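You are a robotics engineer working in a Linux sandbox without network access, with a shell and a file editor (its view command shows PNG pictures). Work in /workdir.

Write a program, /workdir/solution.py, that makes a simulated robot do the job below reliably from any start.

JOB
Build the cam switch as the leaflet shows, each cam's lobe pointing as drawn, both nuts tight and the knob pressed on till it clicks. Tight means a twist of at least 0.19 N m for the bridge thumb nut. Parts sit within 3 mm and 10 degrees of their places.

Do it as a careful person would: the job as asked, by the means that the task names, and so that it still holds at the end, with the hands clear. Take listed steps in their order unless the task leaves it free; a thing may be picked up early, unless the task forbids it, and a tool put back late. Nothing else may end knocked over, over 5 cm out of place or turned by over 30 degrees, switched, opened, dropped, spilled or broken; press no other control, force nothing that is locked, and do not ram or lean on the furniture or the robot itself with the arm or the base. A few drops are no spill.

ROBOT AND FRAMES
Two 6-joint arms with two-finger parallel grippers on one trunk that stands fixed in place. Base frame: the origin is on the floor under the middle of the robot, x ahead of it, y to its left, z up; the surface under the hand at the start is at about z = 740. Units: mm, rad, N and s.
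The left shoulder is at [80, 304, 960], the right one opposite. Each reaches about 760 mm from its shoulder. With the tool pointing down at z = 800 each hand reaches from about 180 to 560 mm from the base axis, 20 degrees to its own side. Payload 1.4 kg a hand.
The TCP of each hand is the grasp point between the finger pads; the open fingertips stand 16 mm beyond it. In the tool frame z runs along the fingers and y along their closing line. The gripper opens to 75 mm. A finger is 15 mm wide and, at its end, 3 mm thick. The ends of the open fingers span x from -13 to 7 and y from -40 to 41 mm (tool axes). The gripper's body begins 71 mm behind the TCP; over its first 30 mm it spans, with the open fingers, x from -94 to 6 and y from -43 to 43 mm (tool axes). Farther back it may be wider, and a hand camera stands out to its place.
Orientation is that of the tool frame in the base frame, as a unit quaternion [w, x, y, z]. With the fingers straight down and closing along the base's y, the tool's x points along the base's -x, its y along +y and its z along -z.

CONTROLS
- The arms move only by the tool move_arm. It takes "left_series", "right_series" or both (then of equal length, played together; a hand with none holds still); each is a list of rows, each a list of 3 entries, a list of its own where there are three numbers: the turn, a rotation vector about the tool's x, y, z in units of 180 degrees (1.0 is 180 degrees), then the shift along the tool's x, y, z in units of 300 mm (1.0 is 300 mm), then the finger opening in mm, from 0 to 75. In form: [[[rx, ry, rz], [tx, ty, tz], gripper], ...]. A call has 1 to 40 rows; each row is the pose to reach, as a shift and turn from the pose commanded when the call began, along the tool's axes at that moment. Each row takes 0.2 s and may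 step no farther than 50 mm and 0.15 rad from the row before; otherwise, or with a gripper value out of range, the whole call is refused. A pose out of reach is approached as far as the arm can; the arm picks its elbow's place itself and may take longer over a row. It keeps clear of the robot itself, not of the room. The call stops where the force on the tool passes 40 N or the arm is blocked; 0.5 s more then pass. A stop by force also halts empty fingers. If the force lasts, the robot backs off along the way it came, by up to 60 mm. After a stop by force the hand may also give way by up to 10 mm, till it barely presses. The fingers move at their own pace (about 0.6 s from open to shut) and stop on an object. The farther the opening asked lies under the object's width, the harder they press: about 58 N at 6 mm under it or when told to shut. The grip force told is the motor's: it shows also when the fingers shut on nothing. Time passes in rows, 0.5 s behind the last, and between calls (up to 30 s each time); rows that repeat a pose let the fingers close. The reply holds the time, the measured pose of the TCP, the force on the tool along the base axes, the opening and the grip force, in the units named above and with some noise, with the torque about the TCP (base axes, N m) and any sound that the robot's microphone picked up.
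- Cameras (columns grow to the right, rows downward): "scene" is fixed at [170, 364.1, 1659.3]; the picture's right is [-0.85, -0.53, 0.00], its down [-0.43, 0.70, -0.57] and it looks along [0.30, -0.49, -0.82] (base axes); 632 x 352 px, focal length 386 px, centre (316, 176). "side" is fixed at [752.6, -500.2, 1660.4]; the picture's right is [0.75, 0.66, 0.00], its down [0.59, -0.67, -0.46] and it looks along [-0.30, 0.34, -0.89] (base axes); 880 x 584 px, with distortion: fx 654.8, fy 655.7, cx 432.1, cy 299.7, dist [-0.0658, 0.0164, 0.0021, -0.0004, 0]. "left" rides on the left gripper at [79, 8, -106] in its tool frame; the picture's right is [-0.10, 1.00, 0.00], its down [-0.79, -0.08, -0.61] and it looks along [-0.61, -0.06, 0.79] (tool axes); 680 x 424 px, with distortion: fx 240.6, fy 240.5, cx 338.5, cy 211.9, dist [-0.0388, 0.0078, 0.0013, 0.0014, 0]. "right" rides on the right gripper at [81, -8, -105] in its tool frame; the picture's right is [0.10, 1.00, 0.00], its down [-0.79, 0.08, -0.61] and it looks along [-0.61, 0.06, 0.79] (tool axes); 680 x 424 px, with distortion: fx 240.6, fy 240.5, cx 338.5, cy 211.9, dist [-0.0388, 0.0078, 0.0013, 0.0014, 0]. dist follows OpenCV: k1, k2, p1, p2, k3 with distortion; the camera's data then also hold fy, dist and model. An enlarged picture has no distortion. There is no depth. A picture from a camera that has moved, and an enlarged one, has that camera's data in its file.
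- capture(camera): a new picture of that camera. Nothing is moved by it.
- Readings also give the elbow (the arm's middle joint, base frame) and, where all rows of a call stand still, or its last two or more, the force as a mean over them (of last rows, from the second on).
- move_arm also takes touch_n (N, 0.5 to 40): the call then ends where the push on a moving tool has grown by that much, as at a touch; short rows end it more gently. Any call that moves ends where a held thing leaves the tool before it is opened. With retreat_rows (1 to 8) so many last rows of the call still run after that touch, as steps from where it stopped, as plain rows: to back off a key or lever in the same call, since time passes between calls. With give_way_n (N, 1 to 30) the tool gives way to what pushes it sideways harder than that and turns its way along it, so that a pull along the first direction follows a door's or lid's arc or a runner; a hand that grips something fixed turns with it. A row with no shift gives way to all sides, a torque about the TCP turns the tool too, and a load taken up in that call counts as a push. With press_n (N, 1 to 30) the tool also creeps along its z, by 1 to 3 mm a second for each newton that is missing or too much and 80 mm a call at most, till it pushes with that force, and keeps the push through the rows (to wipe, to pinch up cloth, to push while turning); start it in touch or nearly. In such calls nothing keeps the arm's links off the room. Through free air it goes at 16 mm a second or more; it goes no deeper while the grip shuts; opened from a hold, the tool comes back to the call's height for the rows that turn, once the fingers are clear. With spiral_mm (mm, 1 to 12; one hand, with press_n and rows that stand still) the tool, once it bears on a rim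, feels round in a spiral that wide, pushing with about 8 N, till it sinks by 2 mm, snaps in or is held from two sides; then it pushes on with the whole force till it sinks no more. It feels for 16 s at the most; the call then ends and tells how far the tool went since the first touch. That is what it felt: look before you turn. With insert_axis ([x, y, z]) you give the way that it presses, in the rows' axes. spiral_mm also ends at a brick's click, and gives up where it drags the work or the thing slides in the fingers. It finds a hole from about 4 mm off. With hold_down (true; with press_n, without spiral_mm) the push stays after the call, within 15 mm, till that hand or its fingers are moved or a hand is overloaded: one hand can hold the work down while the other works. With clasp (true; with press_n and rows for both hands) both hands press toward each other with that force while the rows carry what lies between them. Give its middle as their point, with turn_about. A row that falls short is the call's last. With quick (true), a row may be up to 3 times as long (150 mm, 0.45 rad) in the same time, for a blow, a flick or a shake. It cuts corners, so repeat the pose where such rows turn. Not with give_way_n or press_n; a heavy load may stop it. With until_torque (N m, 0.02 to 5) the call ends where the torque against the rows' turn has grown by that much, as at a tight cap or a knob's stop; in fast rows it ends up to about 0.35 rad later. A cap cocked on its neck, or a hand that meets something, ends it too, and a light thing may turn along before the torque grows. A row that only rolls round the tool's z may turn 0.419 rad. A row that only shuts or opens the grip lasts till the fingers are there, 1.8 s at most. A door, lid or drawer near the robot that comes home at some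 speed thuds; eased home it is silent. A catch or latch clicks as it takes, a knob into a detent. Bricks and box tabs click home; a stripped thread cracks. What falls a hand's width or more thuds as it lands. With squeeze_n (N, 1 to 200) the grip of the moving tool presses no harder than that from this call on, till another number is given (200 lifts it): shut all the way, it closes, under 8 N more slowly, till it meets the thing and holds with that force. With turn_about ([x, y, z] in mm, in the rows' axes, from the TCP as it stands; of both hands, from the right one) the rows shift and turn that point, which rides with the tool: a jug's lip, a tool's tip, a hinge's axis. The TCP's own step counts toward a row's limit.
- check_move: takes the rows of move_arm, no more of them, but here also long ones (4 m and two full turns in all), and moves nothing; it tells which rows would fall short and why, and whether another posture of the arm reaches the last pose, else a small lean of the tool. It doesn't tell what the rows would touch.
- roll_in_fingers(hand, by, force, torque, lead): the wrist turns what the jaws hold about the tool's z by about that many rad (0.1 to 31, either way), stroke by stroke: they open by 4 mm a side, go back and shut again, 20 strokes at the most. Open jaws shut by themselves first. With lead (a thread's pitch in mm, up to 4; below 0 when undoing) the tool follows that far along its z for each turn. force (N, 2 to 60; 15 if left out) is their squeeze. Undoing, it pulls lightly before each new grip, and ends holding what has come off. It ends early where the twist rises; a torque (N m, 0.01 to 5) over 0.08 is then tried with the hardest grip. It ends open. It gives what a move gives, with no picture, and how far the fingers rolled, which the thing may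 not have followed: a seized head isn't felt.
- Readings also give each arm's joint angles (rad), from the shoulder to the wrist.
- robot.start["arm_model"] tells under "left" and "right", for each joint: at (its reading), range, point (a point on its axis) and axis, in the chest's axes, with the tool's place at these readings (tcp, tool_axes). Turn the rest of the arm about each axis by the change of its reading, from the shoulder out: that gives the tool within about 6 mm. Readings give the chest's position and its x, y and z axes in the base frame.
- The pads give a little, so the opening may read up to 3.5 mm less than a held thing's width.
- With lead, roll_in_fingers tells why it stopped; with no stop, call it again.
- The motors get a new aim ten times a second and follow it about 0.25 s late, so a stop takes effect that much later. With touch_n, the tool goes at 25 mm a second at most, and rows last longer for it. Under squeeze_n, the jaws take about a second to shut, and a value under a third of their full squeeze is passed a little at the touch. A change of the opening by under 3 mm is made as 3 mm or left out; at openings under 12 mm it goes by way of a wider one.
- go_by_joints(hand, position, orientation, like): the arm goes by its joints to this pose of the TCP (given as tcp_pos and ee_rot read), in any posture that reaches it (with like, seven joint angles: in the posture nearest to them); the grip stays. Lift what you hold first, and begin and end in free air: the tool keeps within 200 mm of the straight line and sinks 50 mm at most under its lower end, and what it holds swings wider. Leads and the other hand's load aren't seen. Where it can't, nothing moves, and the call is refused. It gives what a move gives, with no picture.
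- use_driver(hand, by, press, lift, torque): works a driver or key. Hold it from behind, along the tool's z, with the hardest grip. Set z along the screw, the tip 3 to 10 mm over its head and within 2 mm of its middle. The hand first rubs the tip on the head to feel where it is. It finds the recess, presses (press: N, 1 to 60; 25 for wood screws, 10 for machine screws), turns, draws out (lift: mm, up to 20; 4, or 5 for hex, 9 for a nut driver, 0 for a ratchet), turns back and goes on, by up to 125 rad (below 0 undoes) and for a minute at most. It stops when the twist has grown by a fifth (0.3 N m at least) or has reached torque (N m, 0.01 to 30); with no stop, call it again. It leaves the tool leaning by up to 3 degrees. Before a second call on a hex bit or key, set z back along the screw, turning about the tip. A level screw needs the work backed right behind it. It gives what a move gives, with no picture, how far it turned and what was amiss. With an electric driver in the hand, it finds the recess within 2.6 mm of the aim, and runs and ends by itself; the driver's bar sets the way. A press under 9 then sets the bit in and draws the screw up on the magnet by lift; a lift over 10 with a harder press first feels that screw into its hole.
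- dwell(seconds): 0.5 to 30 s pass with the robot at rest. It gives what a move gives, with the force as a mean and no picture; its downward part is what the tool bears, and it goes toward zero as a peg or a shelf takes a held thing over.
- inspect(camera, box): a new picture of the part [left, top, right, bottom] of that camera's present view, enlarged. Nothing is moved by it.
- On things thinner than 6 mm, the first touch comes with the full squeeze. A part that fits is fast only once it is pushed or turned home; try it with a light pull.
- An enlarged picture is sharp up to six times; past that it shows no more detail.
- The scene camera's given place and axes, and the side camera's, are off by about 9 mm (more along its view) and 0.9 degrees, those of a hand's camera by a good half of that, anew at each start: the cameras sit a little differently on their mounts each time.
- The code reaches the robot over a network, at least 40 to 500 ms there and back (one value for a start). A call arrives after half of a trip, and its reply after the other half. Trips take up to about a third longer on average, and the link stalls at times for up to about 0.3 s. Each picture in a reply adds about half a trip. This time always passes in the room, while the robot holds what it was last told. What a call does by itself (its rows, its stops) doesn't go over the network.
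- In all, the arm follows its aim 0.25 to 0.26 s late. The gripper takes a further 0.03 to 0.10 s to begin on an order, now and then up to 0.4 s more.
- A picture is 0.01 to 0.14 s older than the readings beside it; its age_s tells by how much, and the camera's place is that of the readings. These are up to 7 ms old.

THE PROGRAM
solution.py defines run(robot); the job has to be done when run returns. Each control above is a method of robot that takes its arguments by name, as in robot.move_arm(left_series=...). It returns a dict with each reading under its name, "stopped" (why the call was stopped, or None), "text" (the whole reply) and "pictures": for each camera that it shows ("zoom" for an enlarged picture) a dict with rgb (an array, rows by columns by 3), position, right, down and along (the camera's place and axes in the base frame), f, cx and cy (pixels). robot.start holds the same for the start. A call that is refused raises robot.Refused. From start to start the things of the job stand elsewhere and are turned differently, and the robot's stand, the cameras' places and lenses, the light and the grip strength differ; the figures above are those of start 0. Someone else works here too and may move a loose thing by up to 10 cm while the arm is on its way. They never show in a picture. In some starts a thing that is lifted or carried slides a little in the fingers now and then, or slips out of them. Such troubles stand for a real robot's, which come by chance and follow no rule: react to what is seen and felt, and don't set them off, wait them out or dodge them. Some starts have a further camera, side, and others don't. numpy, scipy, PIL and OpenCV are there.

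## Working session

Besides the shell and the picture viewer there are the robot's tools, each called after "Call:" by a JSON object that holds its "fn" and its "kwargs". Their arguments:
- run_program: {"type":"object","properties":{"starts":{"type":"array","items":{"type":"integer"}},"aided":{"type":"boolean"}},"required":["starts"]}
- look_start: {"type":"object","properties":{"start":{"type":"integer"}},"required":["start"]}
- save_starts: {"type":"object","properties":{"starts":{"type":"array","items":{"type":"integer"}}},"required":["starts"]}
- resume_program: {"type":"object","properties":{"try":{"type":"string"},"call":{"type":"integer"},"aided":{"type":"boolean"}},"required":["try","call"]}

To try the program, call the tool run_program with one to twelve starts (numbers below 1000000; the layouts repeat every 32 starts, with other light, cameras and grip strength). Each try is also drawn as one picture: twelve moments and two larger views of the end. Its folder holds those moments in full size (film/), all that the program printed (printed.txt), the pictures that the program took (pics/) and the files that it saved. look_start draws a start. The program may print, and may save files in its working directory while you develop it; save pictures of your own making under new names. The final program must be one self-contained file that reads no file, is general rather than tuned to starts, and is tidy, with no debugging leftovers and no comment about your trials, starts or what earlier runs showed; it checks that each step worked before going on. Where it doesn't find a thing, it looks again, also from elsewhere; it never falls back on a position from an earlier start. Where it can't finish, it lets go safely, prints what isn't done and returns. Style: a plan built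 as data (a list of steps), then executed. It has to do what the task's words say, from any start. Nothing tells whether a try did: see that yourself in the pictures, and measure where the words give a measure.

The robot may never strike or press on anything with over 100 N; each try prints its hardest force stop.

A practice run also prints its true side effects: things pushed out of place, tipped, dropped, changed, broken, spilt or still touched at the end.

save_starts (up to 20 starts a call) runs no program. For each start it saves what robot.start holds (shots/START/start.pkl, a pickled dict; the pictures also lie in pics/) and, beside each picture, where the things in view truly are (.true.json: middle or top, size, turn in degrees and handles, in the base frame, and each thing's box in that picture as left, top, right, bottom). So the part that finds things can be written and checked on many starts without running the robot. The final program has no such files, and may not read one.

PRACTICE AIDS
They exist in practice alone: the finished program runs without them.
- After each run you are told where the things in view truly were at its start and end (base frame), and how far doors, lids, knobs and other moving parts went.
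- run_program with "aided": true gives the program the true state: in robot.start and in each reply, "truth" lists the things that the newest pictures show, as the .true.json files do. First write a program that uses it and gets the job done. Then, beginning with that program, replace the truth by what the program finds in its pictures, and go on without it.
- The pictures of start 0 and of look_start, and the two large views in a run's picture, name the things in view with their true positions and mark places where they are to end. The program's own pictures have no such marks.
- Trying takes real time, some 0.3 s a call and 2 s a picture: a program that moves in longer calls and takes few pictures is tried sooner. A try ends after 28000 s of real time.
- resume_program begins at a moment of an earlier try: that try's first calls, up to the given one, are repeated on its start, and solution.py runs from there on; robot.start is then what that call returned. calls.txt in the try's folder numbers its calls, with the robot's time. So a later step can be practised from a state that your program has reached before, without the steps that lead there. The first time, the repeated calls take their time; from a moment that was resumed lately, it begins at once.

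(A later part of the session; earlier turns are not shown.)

View /workdir/runs/041_start135/film.png

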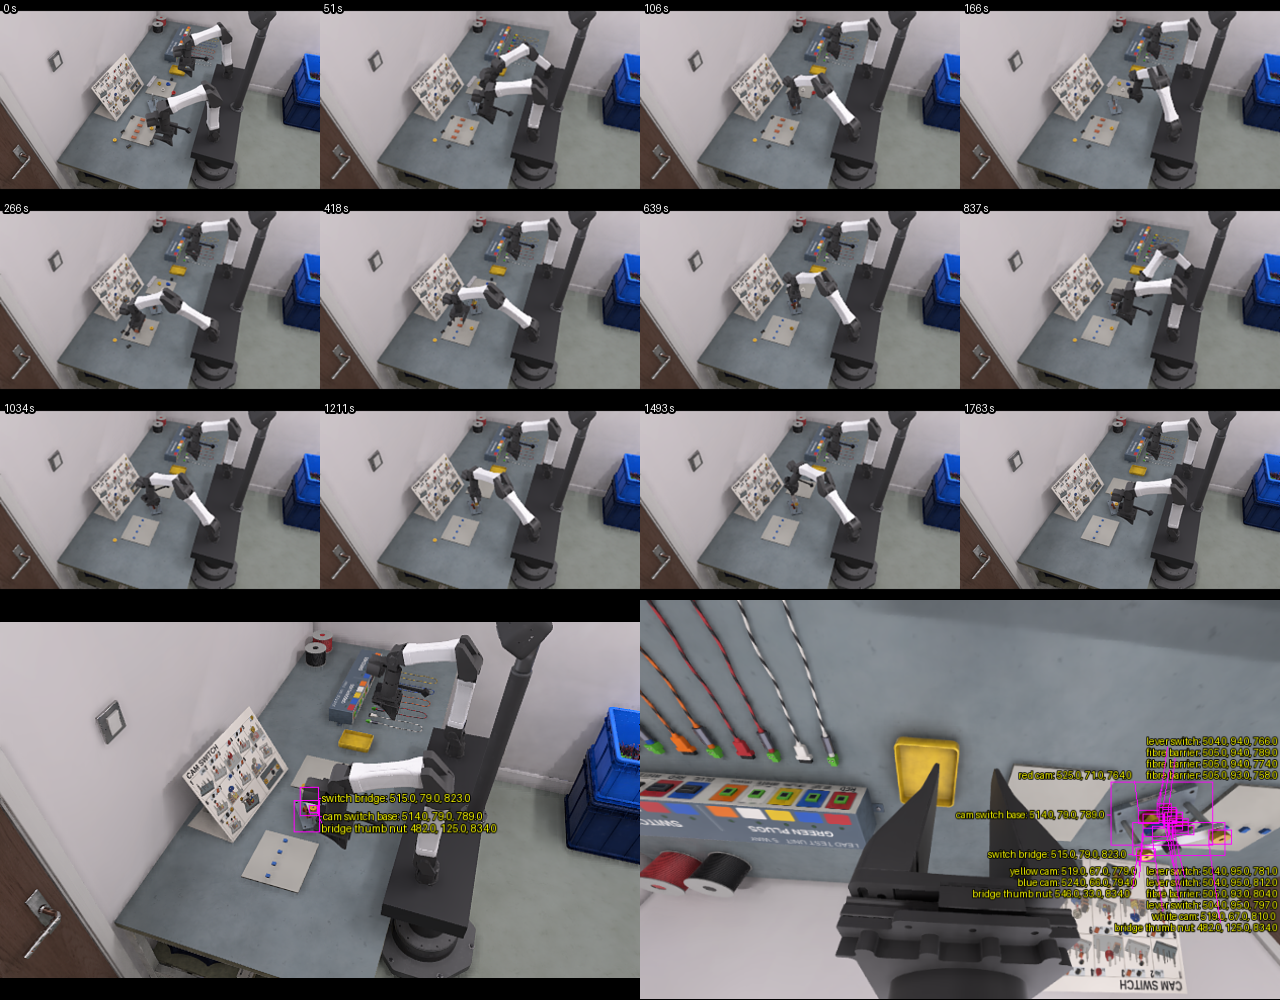

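```bash
cd /workdir; ls runs/041_start135 runs/041_start135/film; for s in 119 120 123 124 125 126 127 128 129 130 135 136; do echo "== $s"; grep -i -c "click" runs/041_start$s/calls.txt; grep -i "thud\|crack\|left the\|slip" runs/041_start$s/calls.txt | head -5; done; tail -5 runs/041_start135/calls.txt | cut -c1-250
```

```text
runs/041_start135:
calls.txt
film
film.png
pics
printed.txt
solution.py

runs/041_start135/film:
00_0s.png
01_51s.png
02_106s.png
03_166s.png
04_266s.png
05_418s.png
06_639s.png
07_837s.png
08_1034s.png
09_1211s.png
10_1493s.png
11_1763s.png
== 119
0
== 120
0
== 123
0
== 124
0
== 125
0
== 126
0
== 127
0
== 128
0
== 129
0
== 130
0
== 135
0
== 136
0
940 1755.9 s move_arm
941 1758.1 s move_arm
942 1758.2 s inspect
943 1758.4 s inspect
944 1762.8 s move_arm
```

```bash
cd /workdir; ls runs/041_start135/pics | tail -6; ls runs/041_start135/pics | wc -l; cat dev/q3.py; sed -n '/^def press_knob/,/^def /p;/^def push_knob/,/^def /p' solution.py | head -80; grep -n "stopped on its way" solution.py; grep -n "clicked home" solution.py
```

```text
993_zoom.json
993_zoom.png
996_zoom.json
996_zoom.png
997_zoom.json
997_zoom.png
670
from lg import *
import json,os
run=sys.argv[1]; lo,hi=int(sys.argv[2]),int(sys.argv[3]); cols=int(sys.argv[4])
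fs=sorted(glob.glob(f'/workdir/runs/{run}/pics/*_zoom.png'),key=lambda f:int(os.path.basename(f).split('_')[0]))
ims=[];lab=[]
for f in fs:
    n=int(os.path.basename(f).split('_')[0])
    if lo<=n<=hi:
        im=cv2.imread(f); s=1400/cols/max(im.shape[:2]); ims.append(cv2.resize(im,None,fx=s,fy=s,interpolation=cv2.INTER_AREA)); lab.append(n)
print(lab); sheet(ims,cols,labels=lab)
908:            raise Trouble(f"the {self.side} arm was stopped on its way")
1922:            print("The knob has clicked home.")
```

```bash
cd /workdir; sed -n '1700,1974p' solution.py
```

```text
    def height_on_posts(self, hand):
        """How high over its seat the part is seen on its posts; inf where it is not seen there."""
        step, view = self.step, self.see_base(hand)
        guesses = [hand.base @ shifted(step.seat, UP * height) for height in np.arange(0, step.travel, 4)]
        guesses += search(step.kind.shape, guesses, view, view.f / 40, 3, self.screens(hand))[:2]
        spread = [0.7, 0.7, 4, 1, 1, 2]
        fits = [fit([(step.kind.shape, view)], T, (9, 5, 3, 3), self.screens(hand), spread) for T in guesses]
        T, score = max(fits, key=score_of)
        *aside, height = (inv(hand.base @ step.seat) @ T)[:3, 3]
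        return height if score > 0.52 and norm(aside) < 3.5 else np.inf

    def find_on_posts(self, hand):
        """The same, looking from other sides too where it is not seen or seems to have caught."""
        height, middle = self.height_on_posts(hand), at(hand.base @ self.step.seat, self.kind.middle)
        for yaw in (-40, 40, 0):
            stand = hand.climb(viewing(hand, middle, heading(middle - hand.chain.foot) + yaw, 15, 230))[-1]
            if height > self.step.stop + SEATED and hand.slack(stand) > 0:
                hand.travel(stand, 60)
                height = min(height, self.height_on_posts(hand))
        return height

    def held(self, hand):
        """The held part's pose relative to its seat, in the base's axes."""
        M = inv(hand.base) @ hand.tool @ inv(hand.grip)
        return pose(M[:3, 3] - self.step.seat[:3, 3], M[:3, :3] @ self.step.seat[:3, :3].T)

    def over_seat(self, hand, height, grip=None):
        """The tool's pose with the part that high over its seat."""
        return hand.base @ shifted(self.step.seat, UP * height) @ (hand.grip if grip is None else grip)

    # ---- taking and setting down

    def fetch(self):
        """Finds a part and takes it; gives the hand that holds it."""
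        for seer, T, surroundings in self.sightings():
            options = [(hand, *self.route.grasp(hand, T, surroundings, self.tried)) for hand in self.hands]
            hand, cost, tool, opening = min(options, key=lambda option: option[1] + 0.2 * (option[0] is not seer))
            if np.isfinite(cost):
                self.last_seen, self.misses = T[1, 3], []
                try:
                    self.take(self.use(hand), T, surroundings, tool, opening)
                except self.setbacks:
                    self.tried.append(tool)
                    raise
                self.laid = [place for place in self.laid if norm((place - T[:3, 3])[:2]) > CROWDED]
                return hand
        self.searches += 1
        raise Trouble(f"no {self.kind.name} is found within reach")

    def take(self, hand, T, surroundings, tool, opening):
        hand.travel(shifted(tool, upward(tool) * 38), min(75, opening + 14))
        T = self.spot_again(hand, T, 22)
        cost, tool, opening = self.route.grasp(hand, T, surroundings, self.tried, hand.tool)
        if not np.isfinite(cost):
            raise Trouble(f"there is no room to take the {self.kind.name}")
        way, grip = upward(tool), inv(T) @ tool
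        hand.glide(shifted(tool, way * 30), hand.swung(tool, 7), opening=opening)
        for _ in range(3):
            T = self.spot_again(hand, T, 6)
            tools = T @ self.kind.spins @ grip
            tool = tools[angles(tools, hand.tool).argmin()]
            if degrees_of(inv(hand.tool) @ tool) > 25:
                self.rest = T
                raise Trouble(f"the {self.kind.name} lies otherwise than it seemed")
            if hand.line_up(tool, PAD, 1.5):
                break
        for extra in (1, 2.5, 4):
            left = at(hand.tool, PAD)[2] - at(tool, PAD)[2]
            if left > 1:
                hand.sink(left + extra)
        hand.shut()
        hand.grip, hand.load = inv(T) @ hand.tool, self.kind.shape.corners
        hand.grip[:3, 3] -= hand.grip[:3, 1] * (hand.grip[:3, 1] @ (hand.grip[:3, 3] - grip[:3, 3]))
        hand.grip = self.kind.swung(hand.grip)
        if hand.width < 8:
            hand.set_opening(opening)
        hand.glide(shifted(hand.tool, way * 40))
        if hand.opening > 0:
            raise Trouble(f"the fingers missed the {self.kind.name}")
        self.see_grip(hand)

    def let_go(self, hand, rise):
        hand.set_opening(min(75, hand.width + 12))
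        hand.grip = None
        hand.glide(shifted(hand.tool, UP * rise))

    def set_down(self, hand, tool, rest):
        hand.travel(shifted(tool, UP * 12))
        hand.glide(shifted(tool, UP * -4), free=False)
        self.rest, self.last_seen, self.placer = rest, tool[1, 3], None
        self.laid.append(at(tool, PAD))
        self.let_go(hand, 35)

    # ---- fitting

    def thread(self, hand, drop):
        """Gets the held part started on its posts."""
        step, planned = self.step, hand.grip
        hand.travel(hand.swung(self.over_seat(hand, step.travel), 2.5 * HOVER))
        self.placer, self.last_hold = hand, (hand.grip, hand.width, drop)
        self.see_base(hand)
        for patience in range(20):
            if norm((inv(planned) @ hand.grip)[:3, 3]) > 5 or degrees_of(inv(planned) @ hand.grip) > 7:
                raise Trouble(f"the {self.kind.name} has slid in the fingers")
            entry, point = shifted(self.over_seat(hand, step.travel - 0.5), self.allowance(hand)), inv(hand.grip)[:3, 3]
            steps, shifts = hand.steps_to(entry, point)
            gap, tilt = -shifts[1, 2], degrees_between((hand.forward(hand.q + steps) @ inv(entry))[:3, 2], UP)
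            if not 3 < gap < HOVER + 6 or tilt > 3 or np.abs(steps[WRIST]).max() > np.radians(1.5):
                hand.glide(hand.swung(entry, 10 + max(0, 3 - gap) / 2), free=gap > 3)
            elif hand.line_up(entry, point, step.play * (1 + patience / 20), self.kind.reach):
                hand.sink(gap + 9)
                if self.entered(hand):
                    return
                self.misses.append(self.held(hand)[2, 3] - step.travel)
                hand.glide(shifted(hand.tool, UP * HOVER))
            self.see_base(hand)
        raise Trouble(f"the {self.kind.name} does not go over its posts")

    def allowance(self, hand):
        """How far aside to aim after misses: the height that the part stopped at shows how far it was misjudged."""
        if not self.misses:
            return np.zeros(3)
        sight = (hand.tool @ inv(hand.grip) - hand.tool @ hand.mount)[:3, 3]
        error = np.median(self.misses) + 0.7
        along = np.clip((error - np.clip(error, -0.5, 0.5)) * sight[:2] / sight[2], -1.3, 1.3)
        count = len(self.misses)
        return np.r_[along * (count % 4 > 0) + ring(0.7, 5)[2 * count % 5] * (count > 2), 0]

    def entered(self, hand):
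        """Whether the part is seen well on its posts; where that is in doubt it is pushed on first."""
        step = self.step
        for push in (8, 10, 0):
            self.see_base(hand)
            held = self.held(hand)
            if held[2, 3] > step.travel - 2 or norm(held[:2, 3]) > 3.5 or degrees_of(held) > 7:
                return False
            if held[2, 3] < max(step.travel - 4.5, step.stop + 2.5):
                return True
            if push:
                hand.glide(self.over_seat(hand, held[2, 3] - push), free=False)
        return False

    def slide(self, hand, drop):
        """Guides the part down its posts as far as the hand can follow, centring it where it catches, and lets go."""
        stalls = 0
        try:
            while stalls < 3 and (height := self.held(hand)[2, 3]) > drop + 2.5:
                hand.glide(self.over_seat(hand, max(height - 16, drop)), free=False)
                if self.held(hand)[2, 3] > max(height - 1.5, drop + 2.5):
                    stalls += 1
                    hand.sink(-3)
                    self.see_base(hand)
                    lower = self.over_seat(hand, self.held(hand)[2, 3] - 2)
                    hand.line_up(lower, inv(hand.grip)[:3, 3], 0.4, self.kind.reach)
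                    hand.sink(7 + 2 * stalls)
        finally:
            self.let_go(hand, self.step.travel + 2 * HOVER - self.held(hand)[2, 3])

    def straddle(self, hand, grip, opening, height):
        """Brings the open fingers round the part where it is on its posts."""
        self.placer = self.use(hand)
        hand.travel(self.over_seat(hand, self.step.travel + HOVER, grip), opening)
        self.see_base(hand)
        hand.glide(self.over_seat(hand, height, grip), free=False)

    def settle(self, height):
        """A sliding part is done once it is down; one that has caught is taken again and guided on."""
        if height < SEATED:
            return True
        hand, (grip, width, drop) = self.placer, self.last_hold
        self.straddle(hand, grip, width + 12, height)
        hand.shut()
        hand.grip = grip
        self.see_base(hand)
        self.slide(hand, min(drop, height - 3))
        return False

    def screw_home(self, height):
        """Runs the nut down with a light grip, stroke by stroke, and then tightens it."""
        (hand, grips), height = best_stroke(self.hands, self.step, 10), max(height, 0)
        gain = PITCH * STROKE_STEP * (len(grips) - 1) / 360
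        middle = len(grips) // 2
        self.straddle(hand, grips[middle], 38, height)
        hand.follow(self.over_seat(hand, height, grips[middle::-1]))
        for _ in range(int(1.5 * height / gain / 5) + 3):
            needed, low = int((max(height, 0) + 0.2) / gain) + 1, height
            for count in range(min(needed, 5)):
                stroke = self.over_seat(hand, max(0, height - count * gain), grips)
                hand.shut(20)
                hand.follow(stroke, free=False, push=4)
                down = hand.twist > SNUG or count == needed - 1
                hand.set_opening(38)
                hand.follow(stroke[::-1])
                if down:
                    break
            tight = down and self.tighten(hand, self.over_seat(hand, 0, grips))
            height = self.height_on_posts(hand)
            if np.isinf(height) or tight:
                break
        hand.follow(self.over_seat(hand, low, grips[:middle + 1]))
        hand.glide(shifted(hand.tool, UP * 2 * HOVER))
        return tight and abs(height) < 1.8

    def tighten(self, hand, stroke):
        """One stroke with the full grip, feeling the twist after each few degrees. Says whether it got tight."""
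        hand.shut()
        twists = []
        for tool in stroke[1:]:
            hand.follow([tool], free=False, push=8)
            twists.append(hand.twist)
            tight = twists[-1] > TIGHT or len(twists) > 3 and min(twists[-4:]) > ENOUGH
            if tight:
                print(f"The {self.kind.name} holds against {twists[-1]:.2f} N m.")
                break
        hand.set_opening(38)
        hand.follow(stroke[len(twists)::-1])
        return tight

    def press_home(self, height):
        """Presses the knob harder and harder till it clicks. It is done when after that it is seen to be down."""
        if self.clicked and height < 1:
            print("The knob has clicked home.")
            return True
        hand, grips = best_stroke(self.hands, self.step, 1)
        self.straddle(hand, grips[len(grips) // 2], 38, height)
        hand.shut()
        q = hand.q
        for force in range(10, 44, 4):
            hand.send([q + hand.pressing(q, force)] * 4)
            if self.clicked:
                break
        self.let_go(hand, 2 * HOVER)
        return False


# ---------------------------------------------------------------- the plan

@dataclass(frozen=True, eq=False)
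class Step:
    kind: Kind
    seat: np.ndarray  # the part's pose on the finished base
    tip: float  # the height of the posts that it goes over
    play: float  # how far off it may be when it meets them
    finish: object  # what is done once it is on them
    stop: float = 0.0  # how high over its seat it comes to rest by itself

    @property
    def travel(self):
        return self.tip - self.seat[2, 3]

    @property
    def most_drop(self):
        return min(self.travel - 6, 40)


def leaflet():
    """The steps as the leaflet shows them. The lobes' headings count from the base's x."""
    steps = []
    for row, (cam, lobe) in enumerate([(RED_CAM, 90), (YELLOW_CAM, -90), (BLUE_CAM, 0), (WHITE_CAM, -90)]):
        height = 12.2 + row * 15.2
        steps += [Step(BARRIER, pose([*PIN_CENTRE, height]), PIN_TIP, 0.6, Builder.settle),
                  Step(SWITCH, pose([*PIN_CENTRE, height + 5.15]), PIN_TIP, 0.6, Builder.settle),
                  Step(cam, pose([*SHAFT, 13.2 + row * 15.3], rz(lobe)), SHAFT_TIP, 1.3, Builder.settle)]
    steps.append(Step(BRIDGE, pose([0, 0, SHOULDER]), STUD_TIP, 1.0, Builder.settle))
    steps += [Step(NUT, pose([*stud, SHOULDER + 7.7]), STUD_TIP, 0.9, Builder.screw_home, 6.0) for stud in STUDS]
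    steps.append(Step(KNOB, pose([*SHAFT, SHOULDER + 8.15]), SHAFT_TIP, 0.7, Builder.press_home, 1.2))
    return steps


PLAN = leaflet()


def run(robot):
    Builder(robot).build()
```

```bash
cd /workdir; cat > dev/q9.py <<'E'
import glob,os,cv2,numpy as np
ims=[]
for s in [119,120,123,124,125,126,127,128,129,130,135,136]:
    fs=sorted(glob.glob(f'/workdir/runs/041_start{s}/pics/*_zoom.png'),key=lambda f:int(os.path.basename(f).split('_')[0]))
    im=cv2.imread(fs[-1]); k=400/max(im.shape[:2]); im=cv2.resize(im,None,fx=k,fy=k,interpolation=cv2.INTER_AREA)
    c=np.zeros((400,400,3),np.uint8); c[:im.shape[0],:im.shape[1]]=im
    cv2.putText(c,str(s),(5,20),0,0.7,(0,255,255),2); ims.append(c)
cv2.imwrite('/workdir/v/end041.png',np.vstack([np.hstack(ims[i:i+4]) for i in (0,4,8)]))
E
python3 dev/q9.py; sed -n 895,912p solution.py; for s in 126 129 135; do echo == $s; grep -vn "^[0-9]* [0-9.]* s \(move_arm\|inspect\|capture\|check_move\|dwell\)$" runs/041_start$s/calls.txt | head -20; done; cat runs/041_start135/printed.txt; cat dev/t.sh; cat dev/mkres.py | head -30
```

```text
    @property
    def twist(self):
        """The lesser of two measures of the torque about the upright: the reading, and how far the wrist lags."""
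        lag = self.chain.joints(self.aim)[5] - self.q[5]
        return min(abs(self.reply[self.side + "_ft_torque"][2]), abs(STIFFNESS[5] * lag))

    def follow(self, poses, free=True, opening=None, push=0):
        """Goes along poses, changing the opening at the highest. A free move also teaches the friction."""
        aims = self.ramp(poses, self.q)
        aims[:-1] = [q + self.pressing(q, push) for q in aims[:-1]]
        heights = self.chain.forward(np.array(aims))[:, 2, 3]
        risen = np.maximum.accumulate(heights > heights.max() - 8)
        if not self.send(aims, np.where(risen, self.opening if opening is None else opening, self.opening)):
            raise Trouble(f"the {self.side} arm was stopped on its way")
        if free:
            lead, short = aims[-2] - aims[-1], np.clip(aims[-1] - self.q, -0.008, 0.008)
            self.friction = np.clip(self.friction + 0.2 * short * [lead > 0, lead < 0], -0.009, 0.009)

== 126
2:2 3.1 s go_by_joints
23:23 37.7 s go_by_joints
131:131 198.0 s go_by_joints
180:180 274.9 s go_by_joints
267:267 400.1 s go_by_joints
284:284 426.7 s go_by_joints
380:380 576.9 s go_by_joints
450:450 685.8 s go_by_joints
519:519 803.9 s go_by_joints
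551:551 848.3 s go_by_joints
650:650 1161.6 s go_by_joints
767:767 1503.4 s go_by_joints
829:829 1615.7 s go_by_joints
== 129
2:2 3.0 s go_by_joints
23:23 36.1 s go_by_joints
104:104 136.1 s go_by_joints
177:177 266.5 s go_by_joints
237:237 341.9 s go_by_joints
300:300 450.5 s go_by_joints
328:328 499.1 s go_by_joints
392:392 597.7 s go_by_joints
476:476 725.0 s go_by_joints
574:574 870.8 s go_by_joints
588:588 896.6 s go_by_joints
640:640 978.2 s go_by_joints
757:757 1308.7 s go_by_joints
916:916 1701.4 s go_by_joints
== 135
2:2 3.0 s go_by_joints
23:23 34.9 s go_by_joints
90:90 134.3 s go_by_joints
161:161 248.0 s go_by_joints
242:242 368.6 s go_by_joints
305:305 455.3 s go_by_joints
363:363 549.6 s go_by_joints
379:379 587.4 s go_by_joints
442:442 670.4 s go_by_joints
519:519 797.5 s go_by_joints
543:543 847.7 s go_by_joints
706:706 1251.1 s go_by_joints
718:718 1272.7 s go_by_joints
882:882 1682.3 s go_by_joints
Trying again: the switch cannot be made out in the hand.
Trying again: the left arm was stopped on its way.
Trying again: the left arm was stopped on its way.
The thumb nut holds against 0.42 N m.
The thumb nut holds against 0.38 N m.
The knob has clicked home.
The cam switch is built.
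#!/bin/bash
# t.sh RUN FROM TO : trace lines for calls FROM..TO
awk -v a=$2 -v b=$3 '{n=substr($1,2)+0; if (n>=a && n<=b) print}' /workdir/runs/$1/trace.txt | grep -v "lineup" | sed 's/  */ /g; s/\[ /[/g; s/^\[\([0-9]*\) [0-9]*\]/\1/' | cut -c1-${4:-130}
# mkres.py RUN:N ... -> dev/x_res.py (state after call N; N=sK means start of step K)
from lg import *
import base64,zlib
items=[]
for a in sys.argv[1:]:
    run,n=a.split(':'); st,L=load(run)
    S=[(e[3]['n'],e[2]['state']) for e in L if e[1]=='note' and 'state' in e[2]]
    if n[0]=='s': n=[k for k,s in S if s['number']==int(n[1:])][0]
    n=int(n); near=[k for k,s in S if abs(k-n)<8]
    assert n in near,near
    state=[s for k,s in S if k==n][-1]
    r=[e[3] for e in L if e[1]!='note' and e[3]['n']==n][0]
    sig=np.r_[r['left_tcp_pos'],r['right_tcp_pos']] if 'left_tcp_pos' in r else np.tile(r['pictures']['zoom']['position'],2)
    st=dict(st); st['pictures']={c:{**p,'rgb':p['rgb'].shape} for c,p in st['pictures'].items() if c in('left','right')}
    last=[e[3] for e in L if e[1]!='note' and e[3]['n']<=n and 'left_tcp_pos' in e[3]][-1]
    sig=np.r_[last['left_tcp_pos'],last['right_tcp_pos']]
    for h in state['hands']: h.setdefault('reply',{k:v for k,v in last.items() if k!='pictures'})
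    items.append((sig,n,st,state)); print(run,n,'step',state['number'])
open('/workdir/dev/x_res.py','w').write('RES=%r\n'%base64.b64encode(zlib.compress(pickle.dumps(items))).decode())
```

View /workdir/v/end041.png

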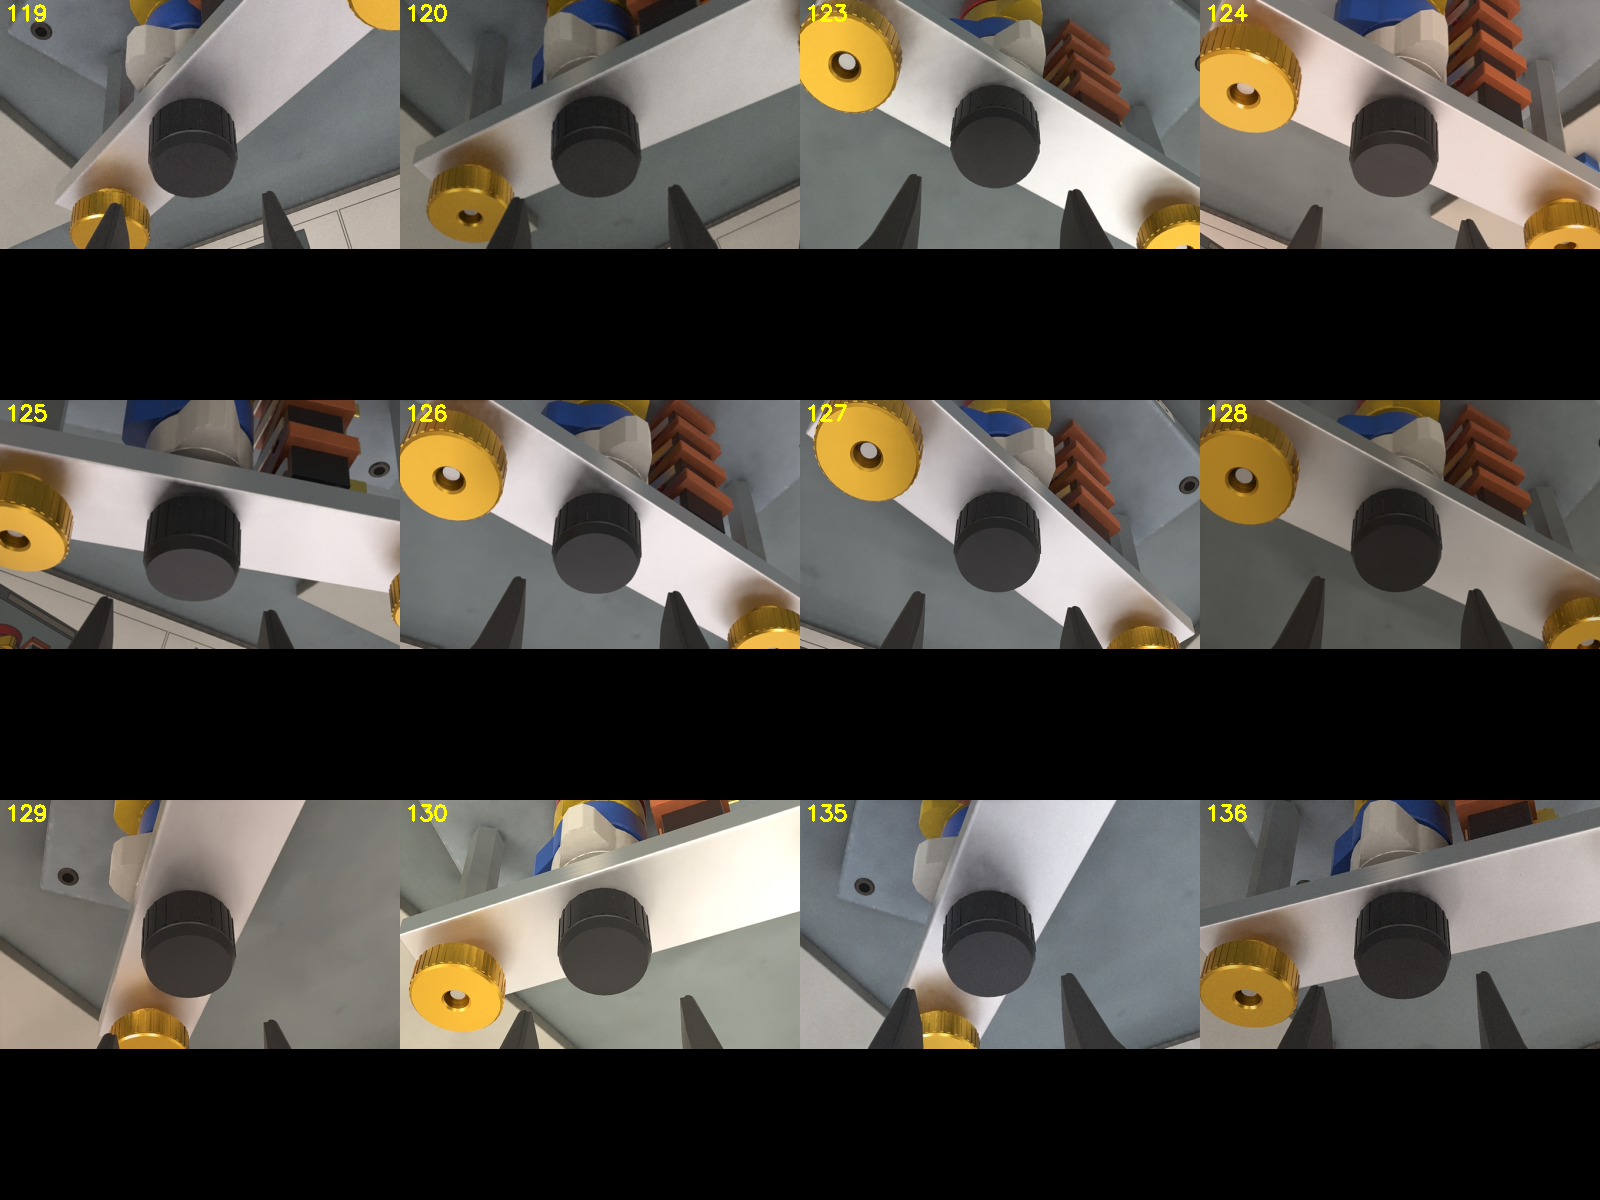

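```bash
cd /workdir; cat > dev/q10.py <<'E'
import glob,os,sys,cv2,numpy as np
run,lo,hi,cols,out=sys.argv[1],int(sys.argv[2]),int(sys.argv[3]),int(sys.argv[4]),sys.argv[5]
num=lambda f:int(os.path.basename(f).split('_')[0])
fs=[f for f in sorted(glob.glob(f'/workdir/runs/{run}/pics/*_zoom.png'),key=num) if lo<=num(f)<=hi]
w=1800//cols;h=w*424//680;ims=[]
for f in fs:
    im=cv2.resize(cv2.imread(f),(w,h),interpolation=cv2.INTER_AREA)
    cv2.putText(im,str(num(f)),(2,12),0,0.42,(0,255,255),1); ims.append(im)
while len(ims)%cols: ims.append(np.zeros((h,w,3),np.uint8))
cv2.imwrite(out,np.vstack([np.hstack(ims[i:i+cols]) for i in range(0,len(ims),cols)])); print(len(fs))
E
ls runs/041_start135/pics | sort -n | tail -4; cat runs/041_start135/pics/997_zoom.json | head -c 600; echo
python3 dev/q10.py 041_start135 0 480 12 v/a135.png; python3 dev/q10.py 041_start135 481 2000 12 v/b135.png; sed -n '/    def send/,/    def /p' solution.py; sed -n '/    def build/,/    def height_on_posts/p' solution.py | head -120
```

```text
1007_zoom.json
1007_zoom.png
1008_zoom.json
1008_zoom.png
{"position": [425.5, 115.5, 957.8], "right": [0.5263, 0.85, 0.0219], "down": [0.4665, -0.3101, 0.8284], "along": [0.7109, -0.4258, -0.5597], "f": 981.8, "cx": 316.7, "cy": 484.2, "age_s": 0.013}
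189
142
    def send(self, aims, openings=None, **options):
        """Plays joint aims as rows, filled in and split into calls as the limits ask."""
        rows, last = [], self.aim
        for q, opening in zip(aims, [self.opening] * len(aims) if openings is None else openings):
            T = self.chain.forward(q)
            count = max(1, int(np.ceil(row_lengths(last, T))))
            rows += [(blend(last, T, k / count), opening) for k in range(1, count + 1)]
            last = T
        while rows:
            batch, rows = rows[:40], rows[40:]
            steps = [(inv(self.aim) @ T, opening) for T, opening in batch]
            series = [[(turn_of(S) / np.pi).tolist(), (S[:3, 3] / 300).tolist(), float(opening)]
                      for S, opening in steps]
            self.take_in(self.robot.move_arm(**{self.side + "_series": series}, **options))
            self.aim, self.opening = batch[-1]
            self.drift += 1
            if self.reply["stopped"] or "out of reach" in self.reply["text"]:
                self.aim, self.drift = self.read, np.inf
                return False
        return True

    def ramp(self, poses, start, pace=0.8):
    def build(self):
        try:
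            calibrate(self.hands)
            while self.number < len(PLAN):
                self.do_step()
                self.number += 1
            print("The cam switch is built.")
        except self.setbacks as trouble:
            print(f"Stopped: {trouble}. Not done:", ", ".join(step.kind.name for step in PLAN[self.number:]))
        for _ in range(3):
            if self.attempt(self.withdraw):
                break

    def do_step(self):
        self.route = Route(self.hands, self.number)
        self.rest = self.last_seen = self.placer = None
        self.tried, self.searches = [], 0
        for hand in self.hands:
            hand.sounds = ""
        if not any(self.attempt(self.advance) for _ in range(TRIES) if self.searches < SEARCHES):
            raise Trouble(f"the {self.kind.name} could not be fitted")

    def attempt(self, action):
        try:
            for hand in self.hands:
                if hand.grip is not None and (self.has_lost(hand) or hand.opening > 0):
                    hand.grip, self.last_seen = None, hand.tool[1, 3]
                if hand.grip is None and hand.opening == 0:
                    hand.set_opening(hand.width + 12)
            return action()
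        except self.setbacks as trouble:
            print(f"Trying again: {trouble}.")
            return False

    def has_lost(self, hand):
        """Whether the part has left the fingers. At the posts they may then have shut on those instead."""
        *aside, height = self.held(hand)[:3, 3]
        at_posts = self.placer is hand and norm(aside) < 12 and height < self.step.travel + 5
        return hand.width < (self.last_hold[1] - 2 if at_posts else 8)

    def advance(self):
        """Does what the state of things asks for next. Says whether the step is done."""
        if self.base_lost:
            self.find_base_again()
        if self.placer and not self.holder:
            height = self.find_on_posts(self.placer)
            if np.isfinite(height):
                return self.step.finish(self, height)
            self.placer = None
        hand = self.holder or self.fetch()
        cost, spun, drop = self.route.seating(hand)
        detour, tool, rest = self.route.resting(hand, self.laid)
        if cost > detour or not hand.grip_seen or len(self.misses) > 9:
            self.route.doubt(hand)
            self.set_down(hand, tool, rest)
        else:
            hand.grip = spun @ hand.grip
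            self.thread(hand, drop)
            self.slide(hand, drop)
        return False

    def withdraw(self):
        if self.holder:
            self.set_down(self.holder, *self.route.resting(self.holder, self.laid)[1:])
        for hand in self.hands:
            hand.park()
        return True

    def use(self, hand):
        """Gets the other arm out of the way."""
        for other in self.hands:
            if other is not hand:
                other.park()
        return hand

    # ---- seeing

    def screens(self, hand):
        return [hand.fingers(), (assembly(self.number), hand.base)]

    def sightings(self):
        """Yields (hand, pose, surroundings) for parts of the step's kind, looking from more and more places."""
        kind, (left, right) = self.kind, self.hands
        rest, self.rest = self.rest, None
        if rest is not None:
            yield None, rest, bare_table
        side = 1 if kind in (BARRIER, SWITCH, NUT) else -1
        ys = [left.base[1, 3] + side * aside for aside in (255, 0, -255, 450, -450)]
        for y, (x, tilt, middle) in product(ys if self.last_seen is None else [self.last_seen] + ys, LOOKOUTS):
            forth, aside = ring(35, SEARCHES - 1, start=60)[self.searches - 1] if self.searches else (0, 0)
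            hand, R = left if y > 0 else right, pointing(0, tilt)
            eyes = [x + forth, y + 2 * aside, 1070] - np.outer(np.arange(0, 120, 20), UP)
            stands = pose(eyes - R @ hand.mount[:3, 3], R)
            stands = stands[hand.slack(stands) > 0.03]
            if not len(stands):
                continue
            self.use(hand).travel(stands[0], 75)
            survey = Survey(hand.look(level(rect(340, 520, (middle, y)), TABLE)), self.screens(hand), y)
            for place in survey.places(kind):
                if abs(place[1] - left.base[1, 3]) > WORK_AREA:
                    continue
                view = hand.look(span(place, kind.radius + 12))
                T, score = recognise(kind, view, place, 6 + kind.radius / 2, self.screens(hand))
                if score > GOOD_FIT - 0.04 * self.searches and has_colour(kind, view, T, survey.table_tone):
                    yield hand, T, survey.surroundings(kind, T)

    def spot_again(self, hand, T, radius):
        """Measures a loose part from near by."""
        kind, middle = self.kind, at(T, self.kind.middle)
        view = hand.look(span(middle, 0.8 * kind.radius + radius))
        found, score = track(kind.shape, [view], T, radius, self.screens(hand), rz([0, -8, 8]))
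        if score < 0.6:
            other = recognise(kind, view, middle, radius, self.screens(hand))
            found, score = other if score_of(other) > max(score + 0.03, GOOD_FIT) else (found, score)
        if score < GOOD_FIT - 0.06 * min(3, len(self.tried)):
            raise Trouble(f"the {kind.name} is no longer where it was seen")
        return kind.like(found, T)

    def see_grip(self, hand, view=None):
        """Measures how the part sits in the fingers."""
```

View /workdir/v/a135.png

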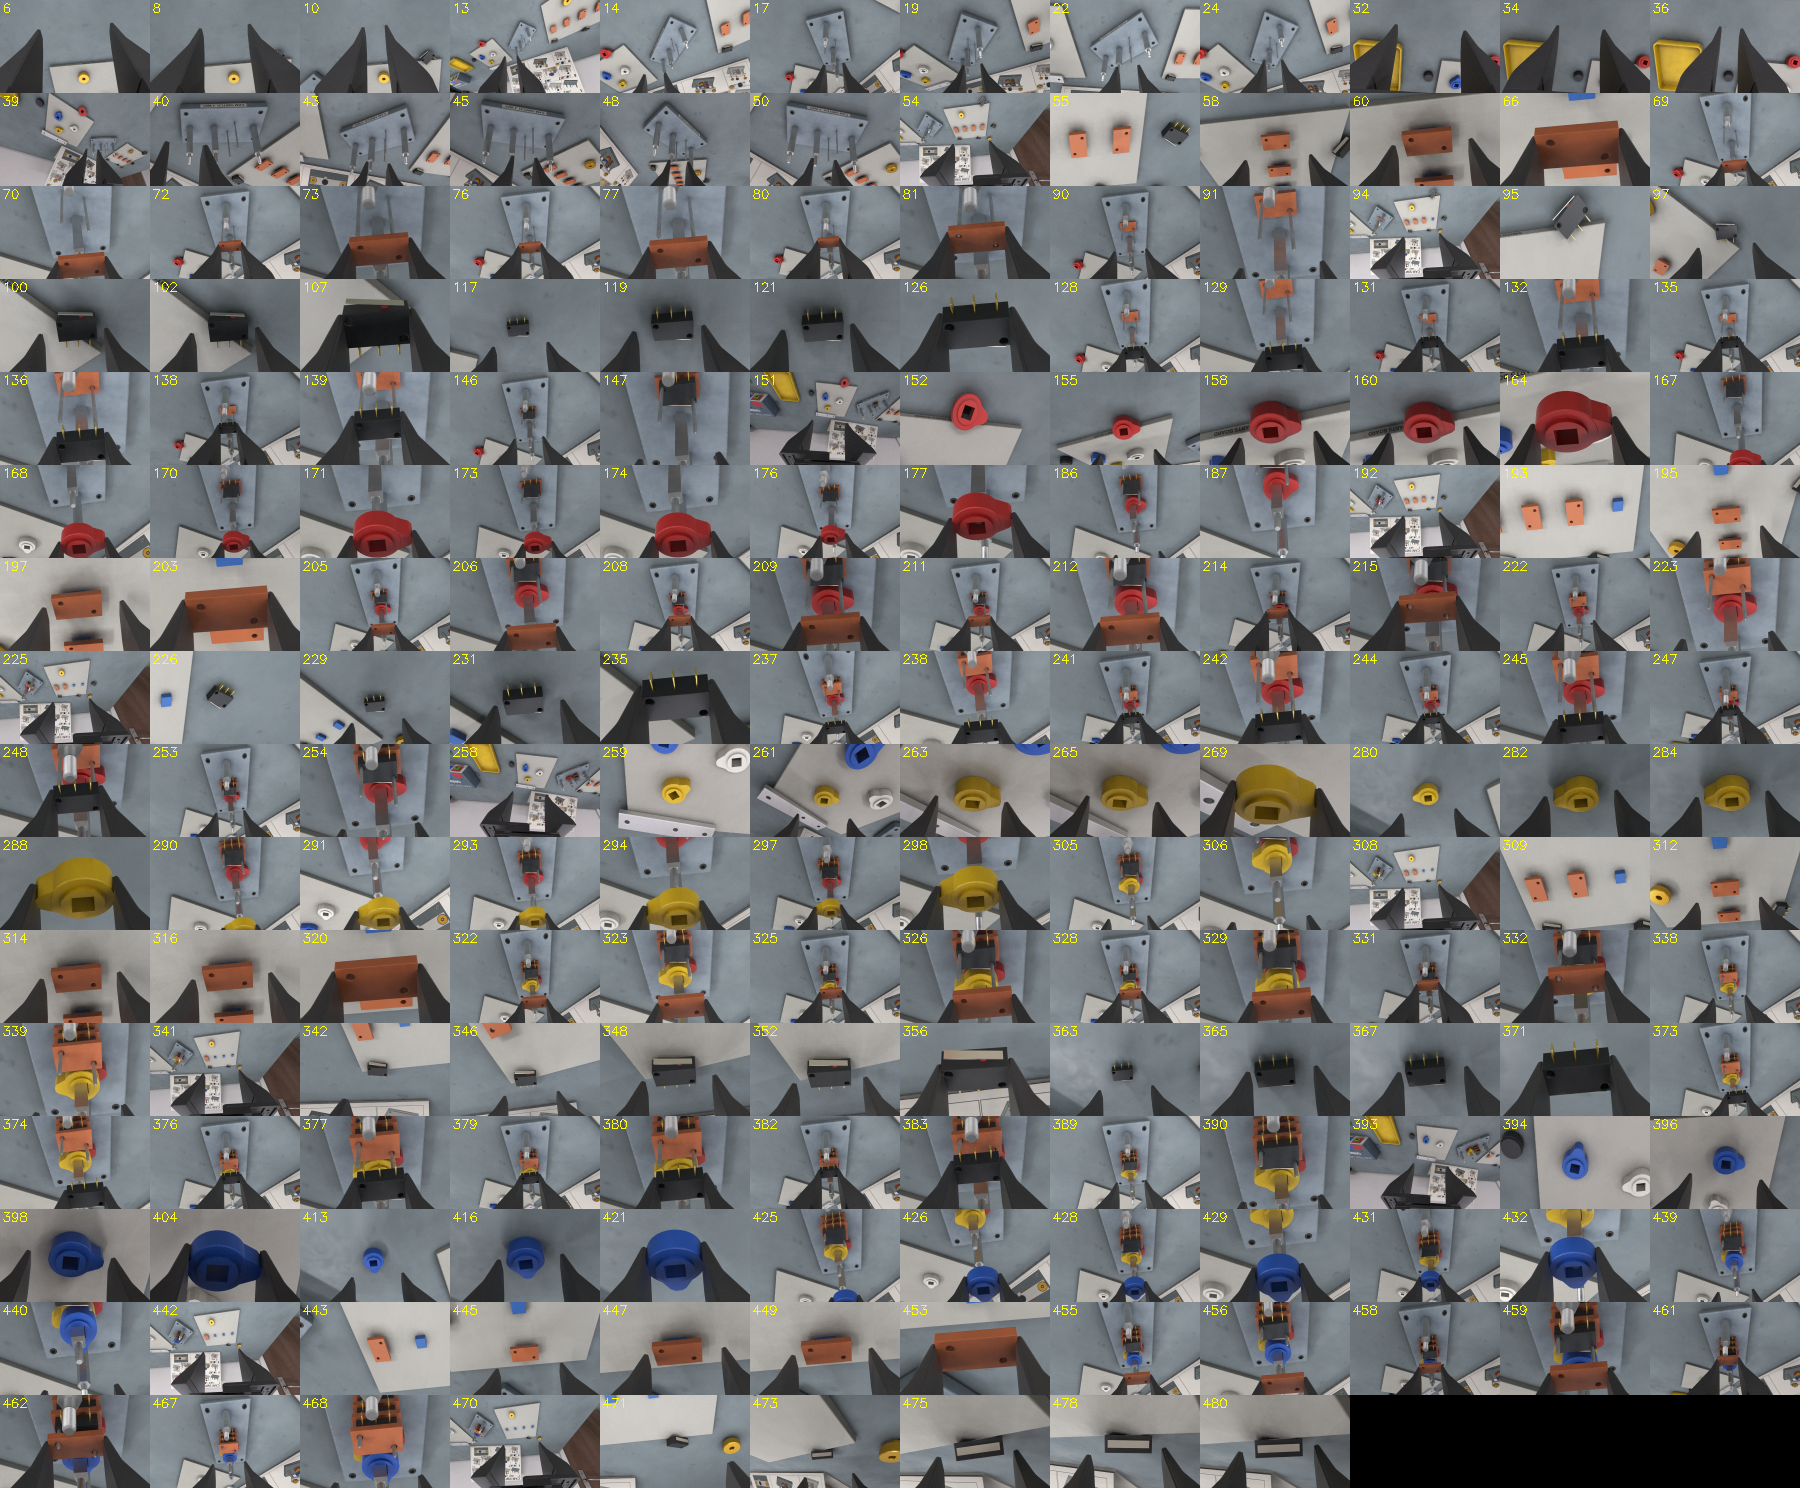

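View /workdir/v/b135.png

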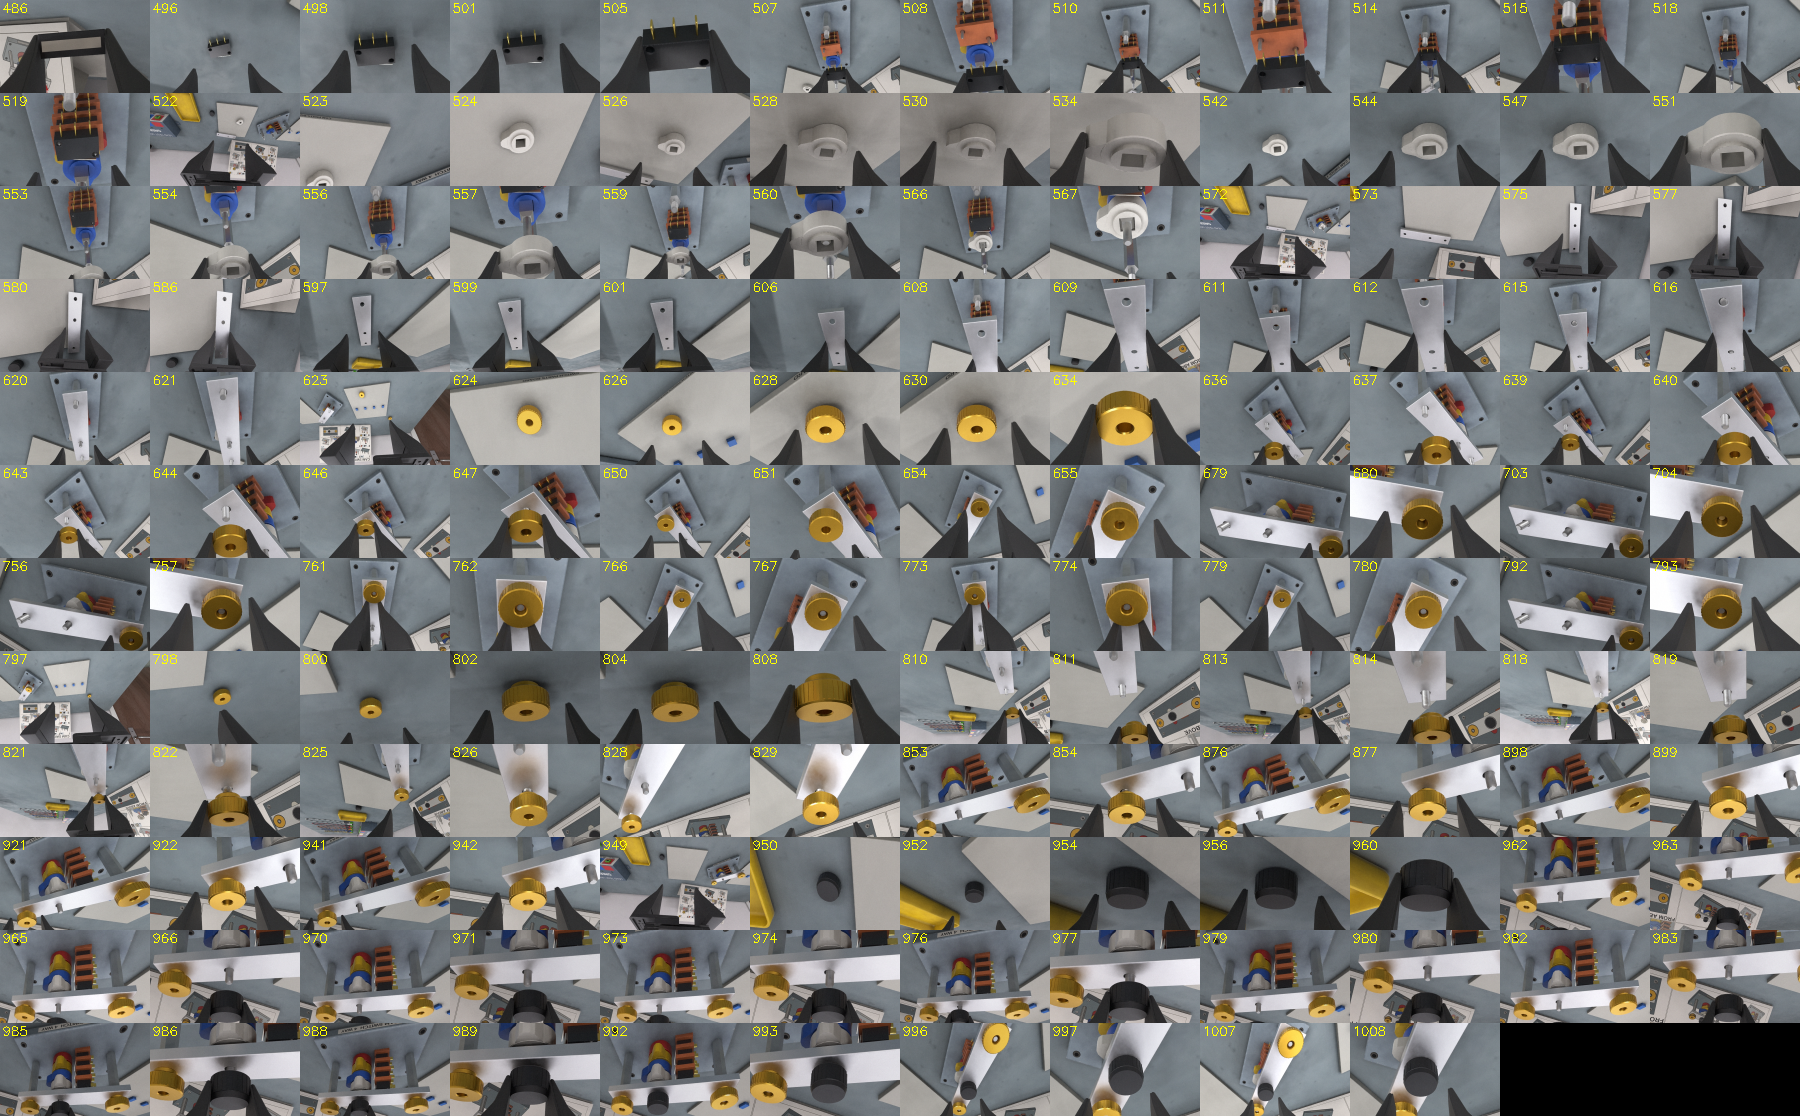

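```bash
cd /workdir; python3 dev/q10.py 041_start126 520 2000 12 v/b126.png; python3 dev/q10.py 041_start129 0 500 12 v/a129.png; python3 dev/q10.py 041_start129 501 2000 12 v/b129.png
```

```text
100
196
155
```

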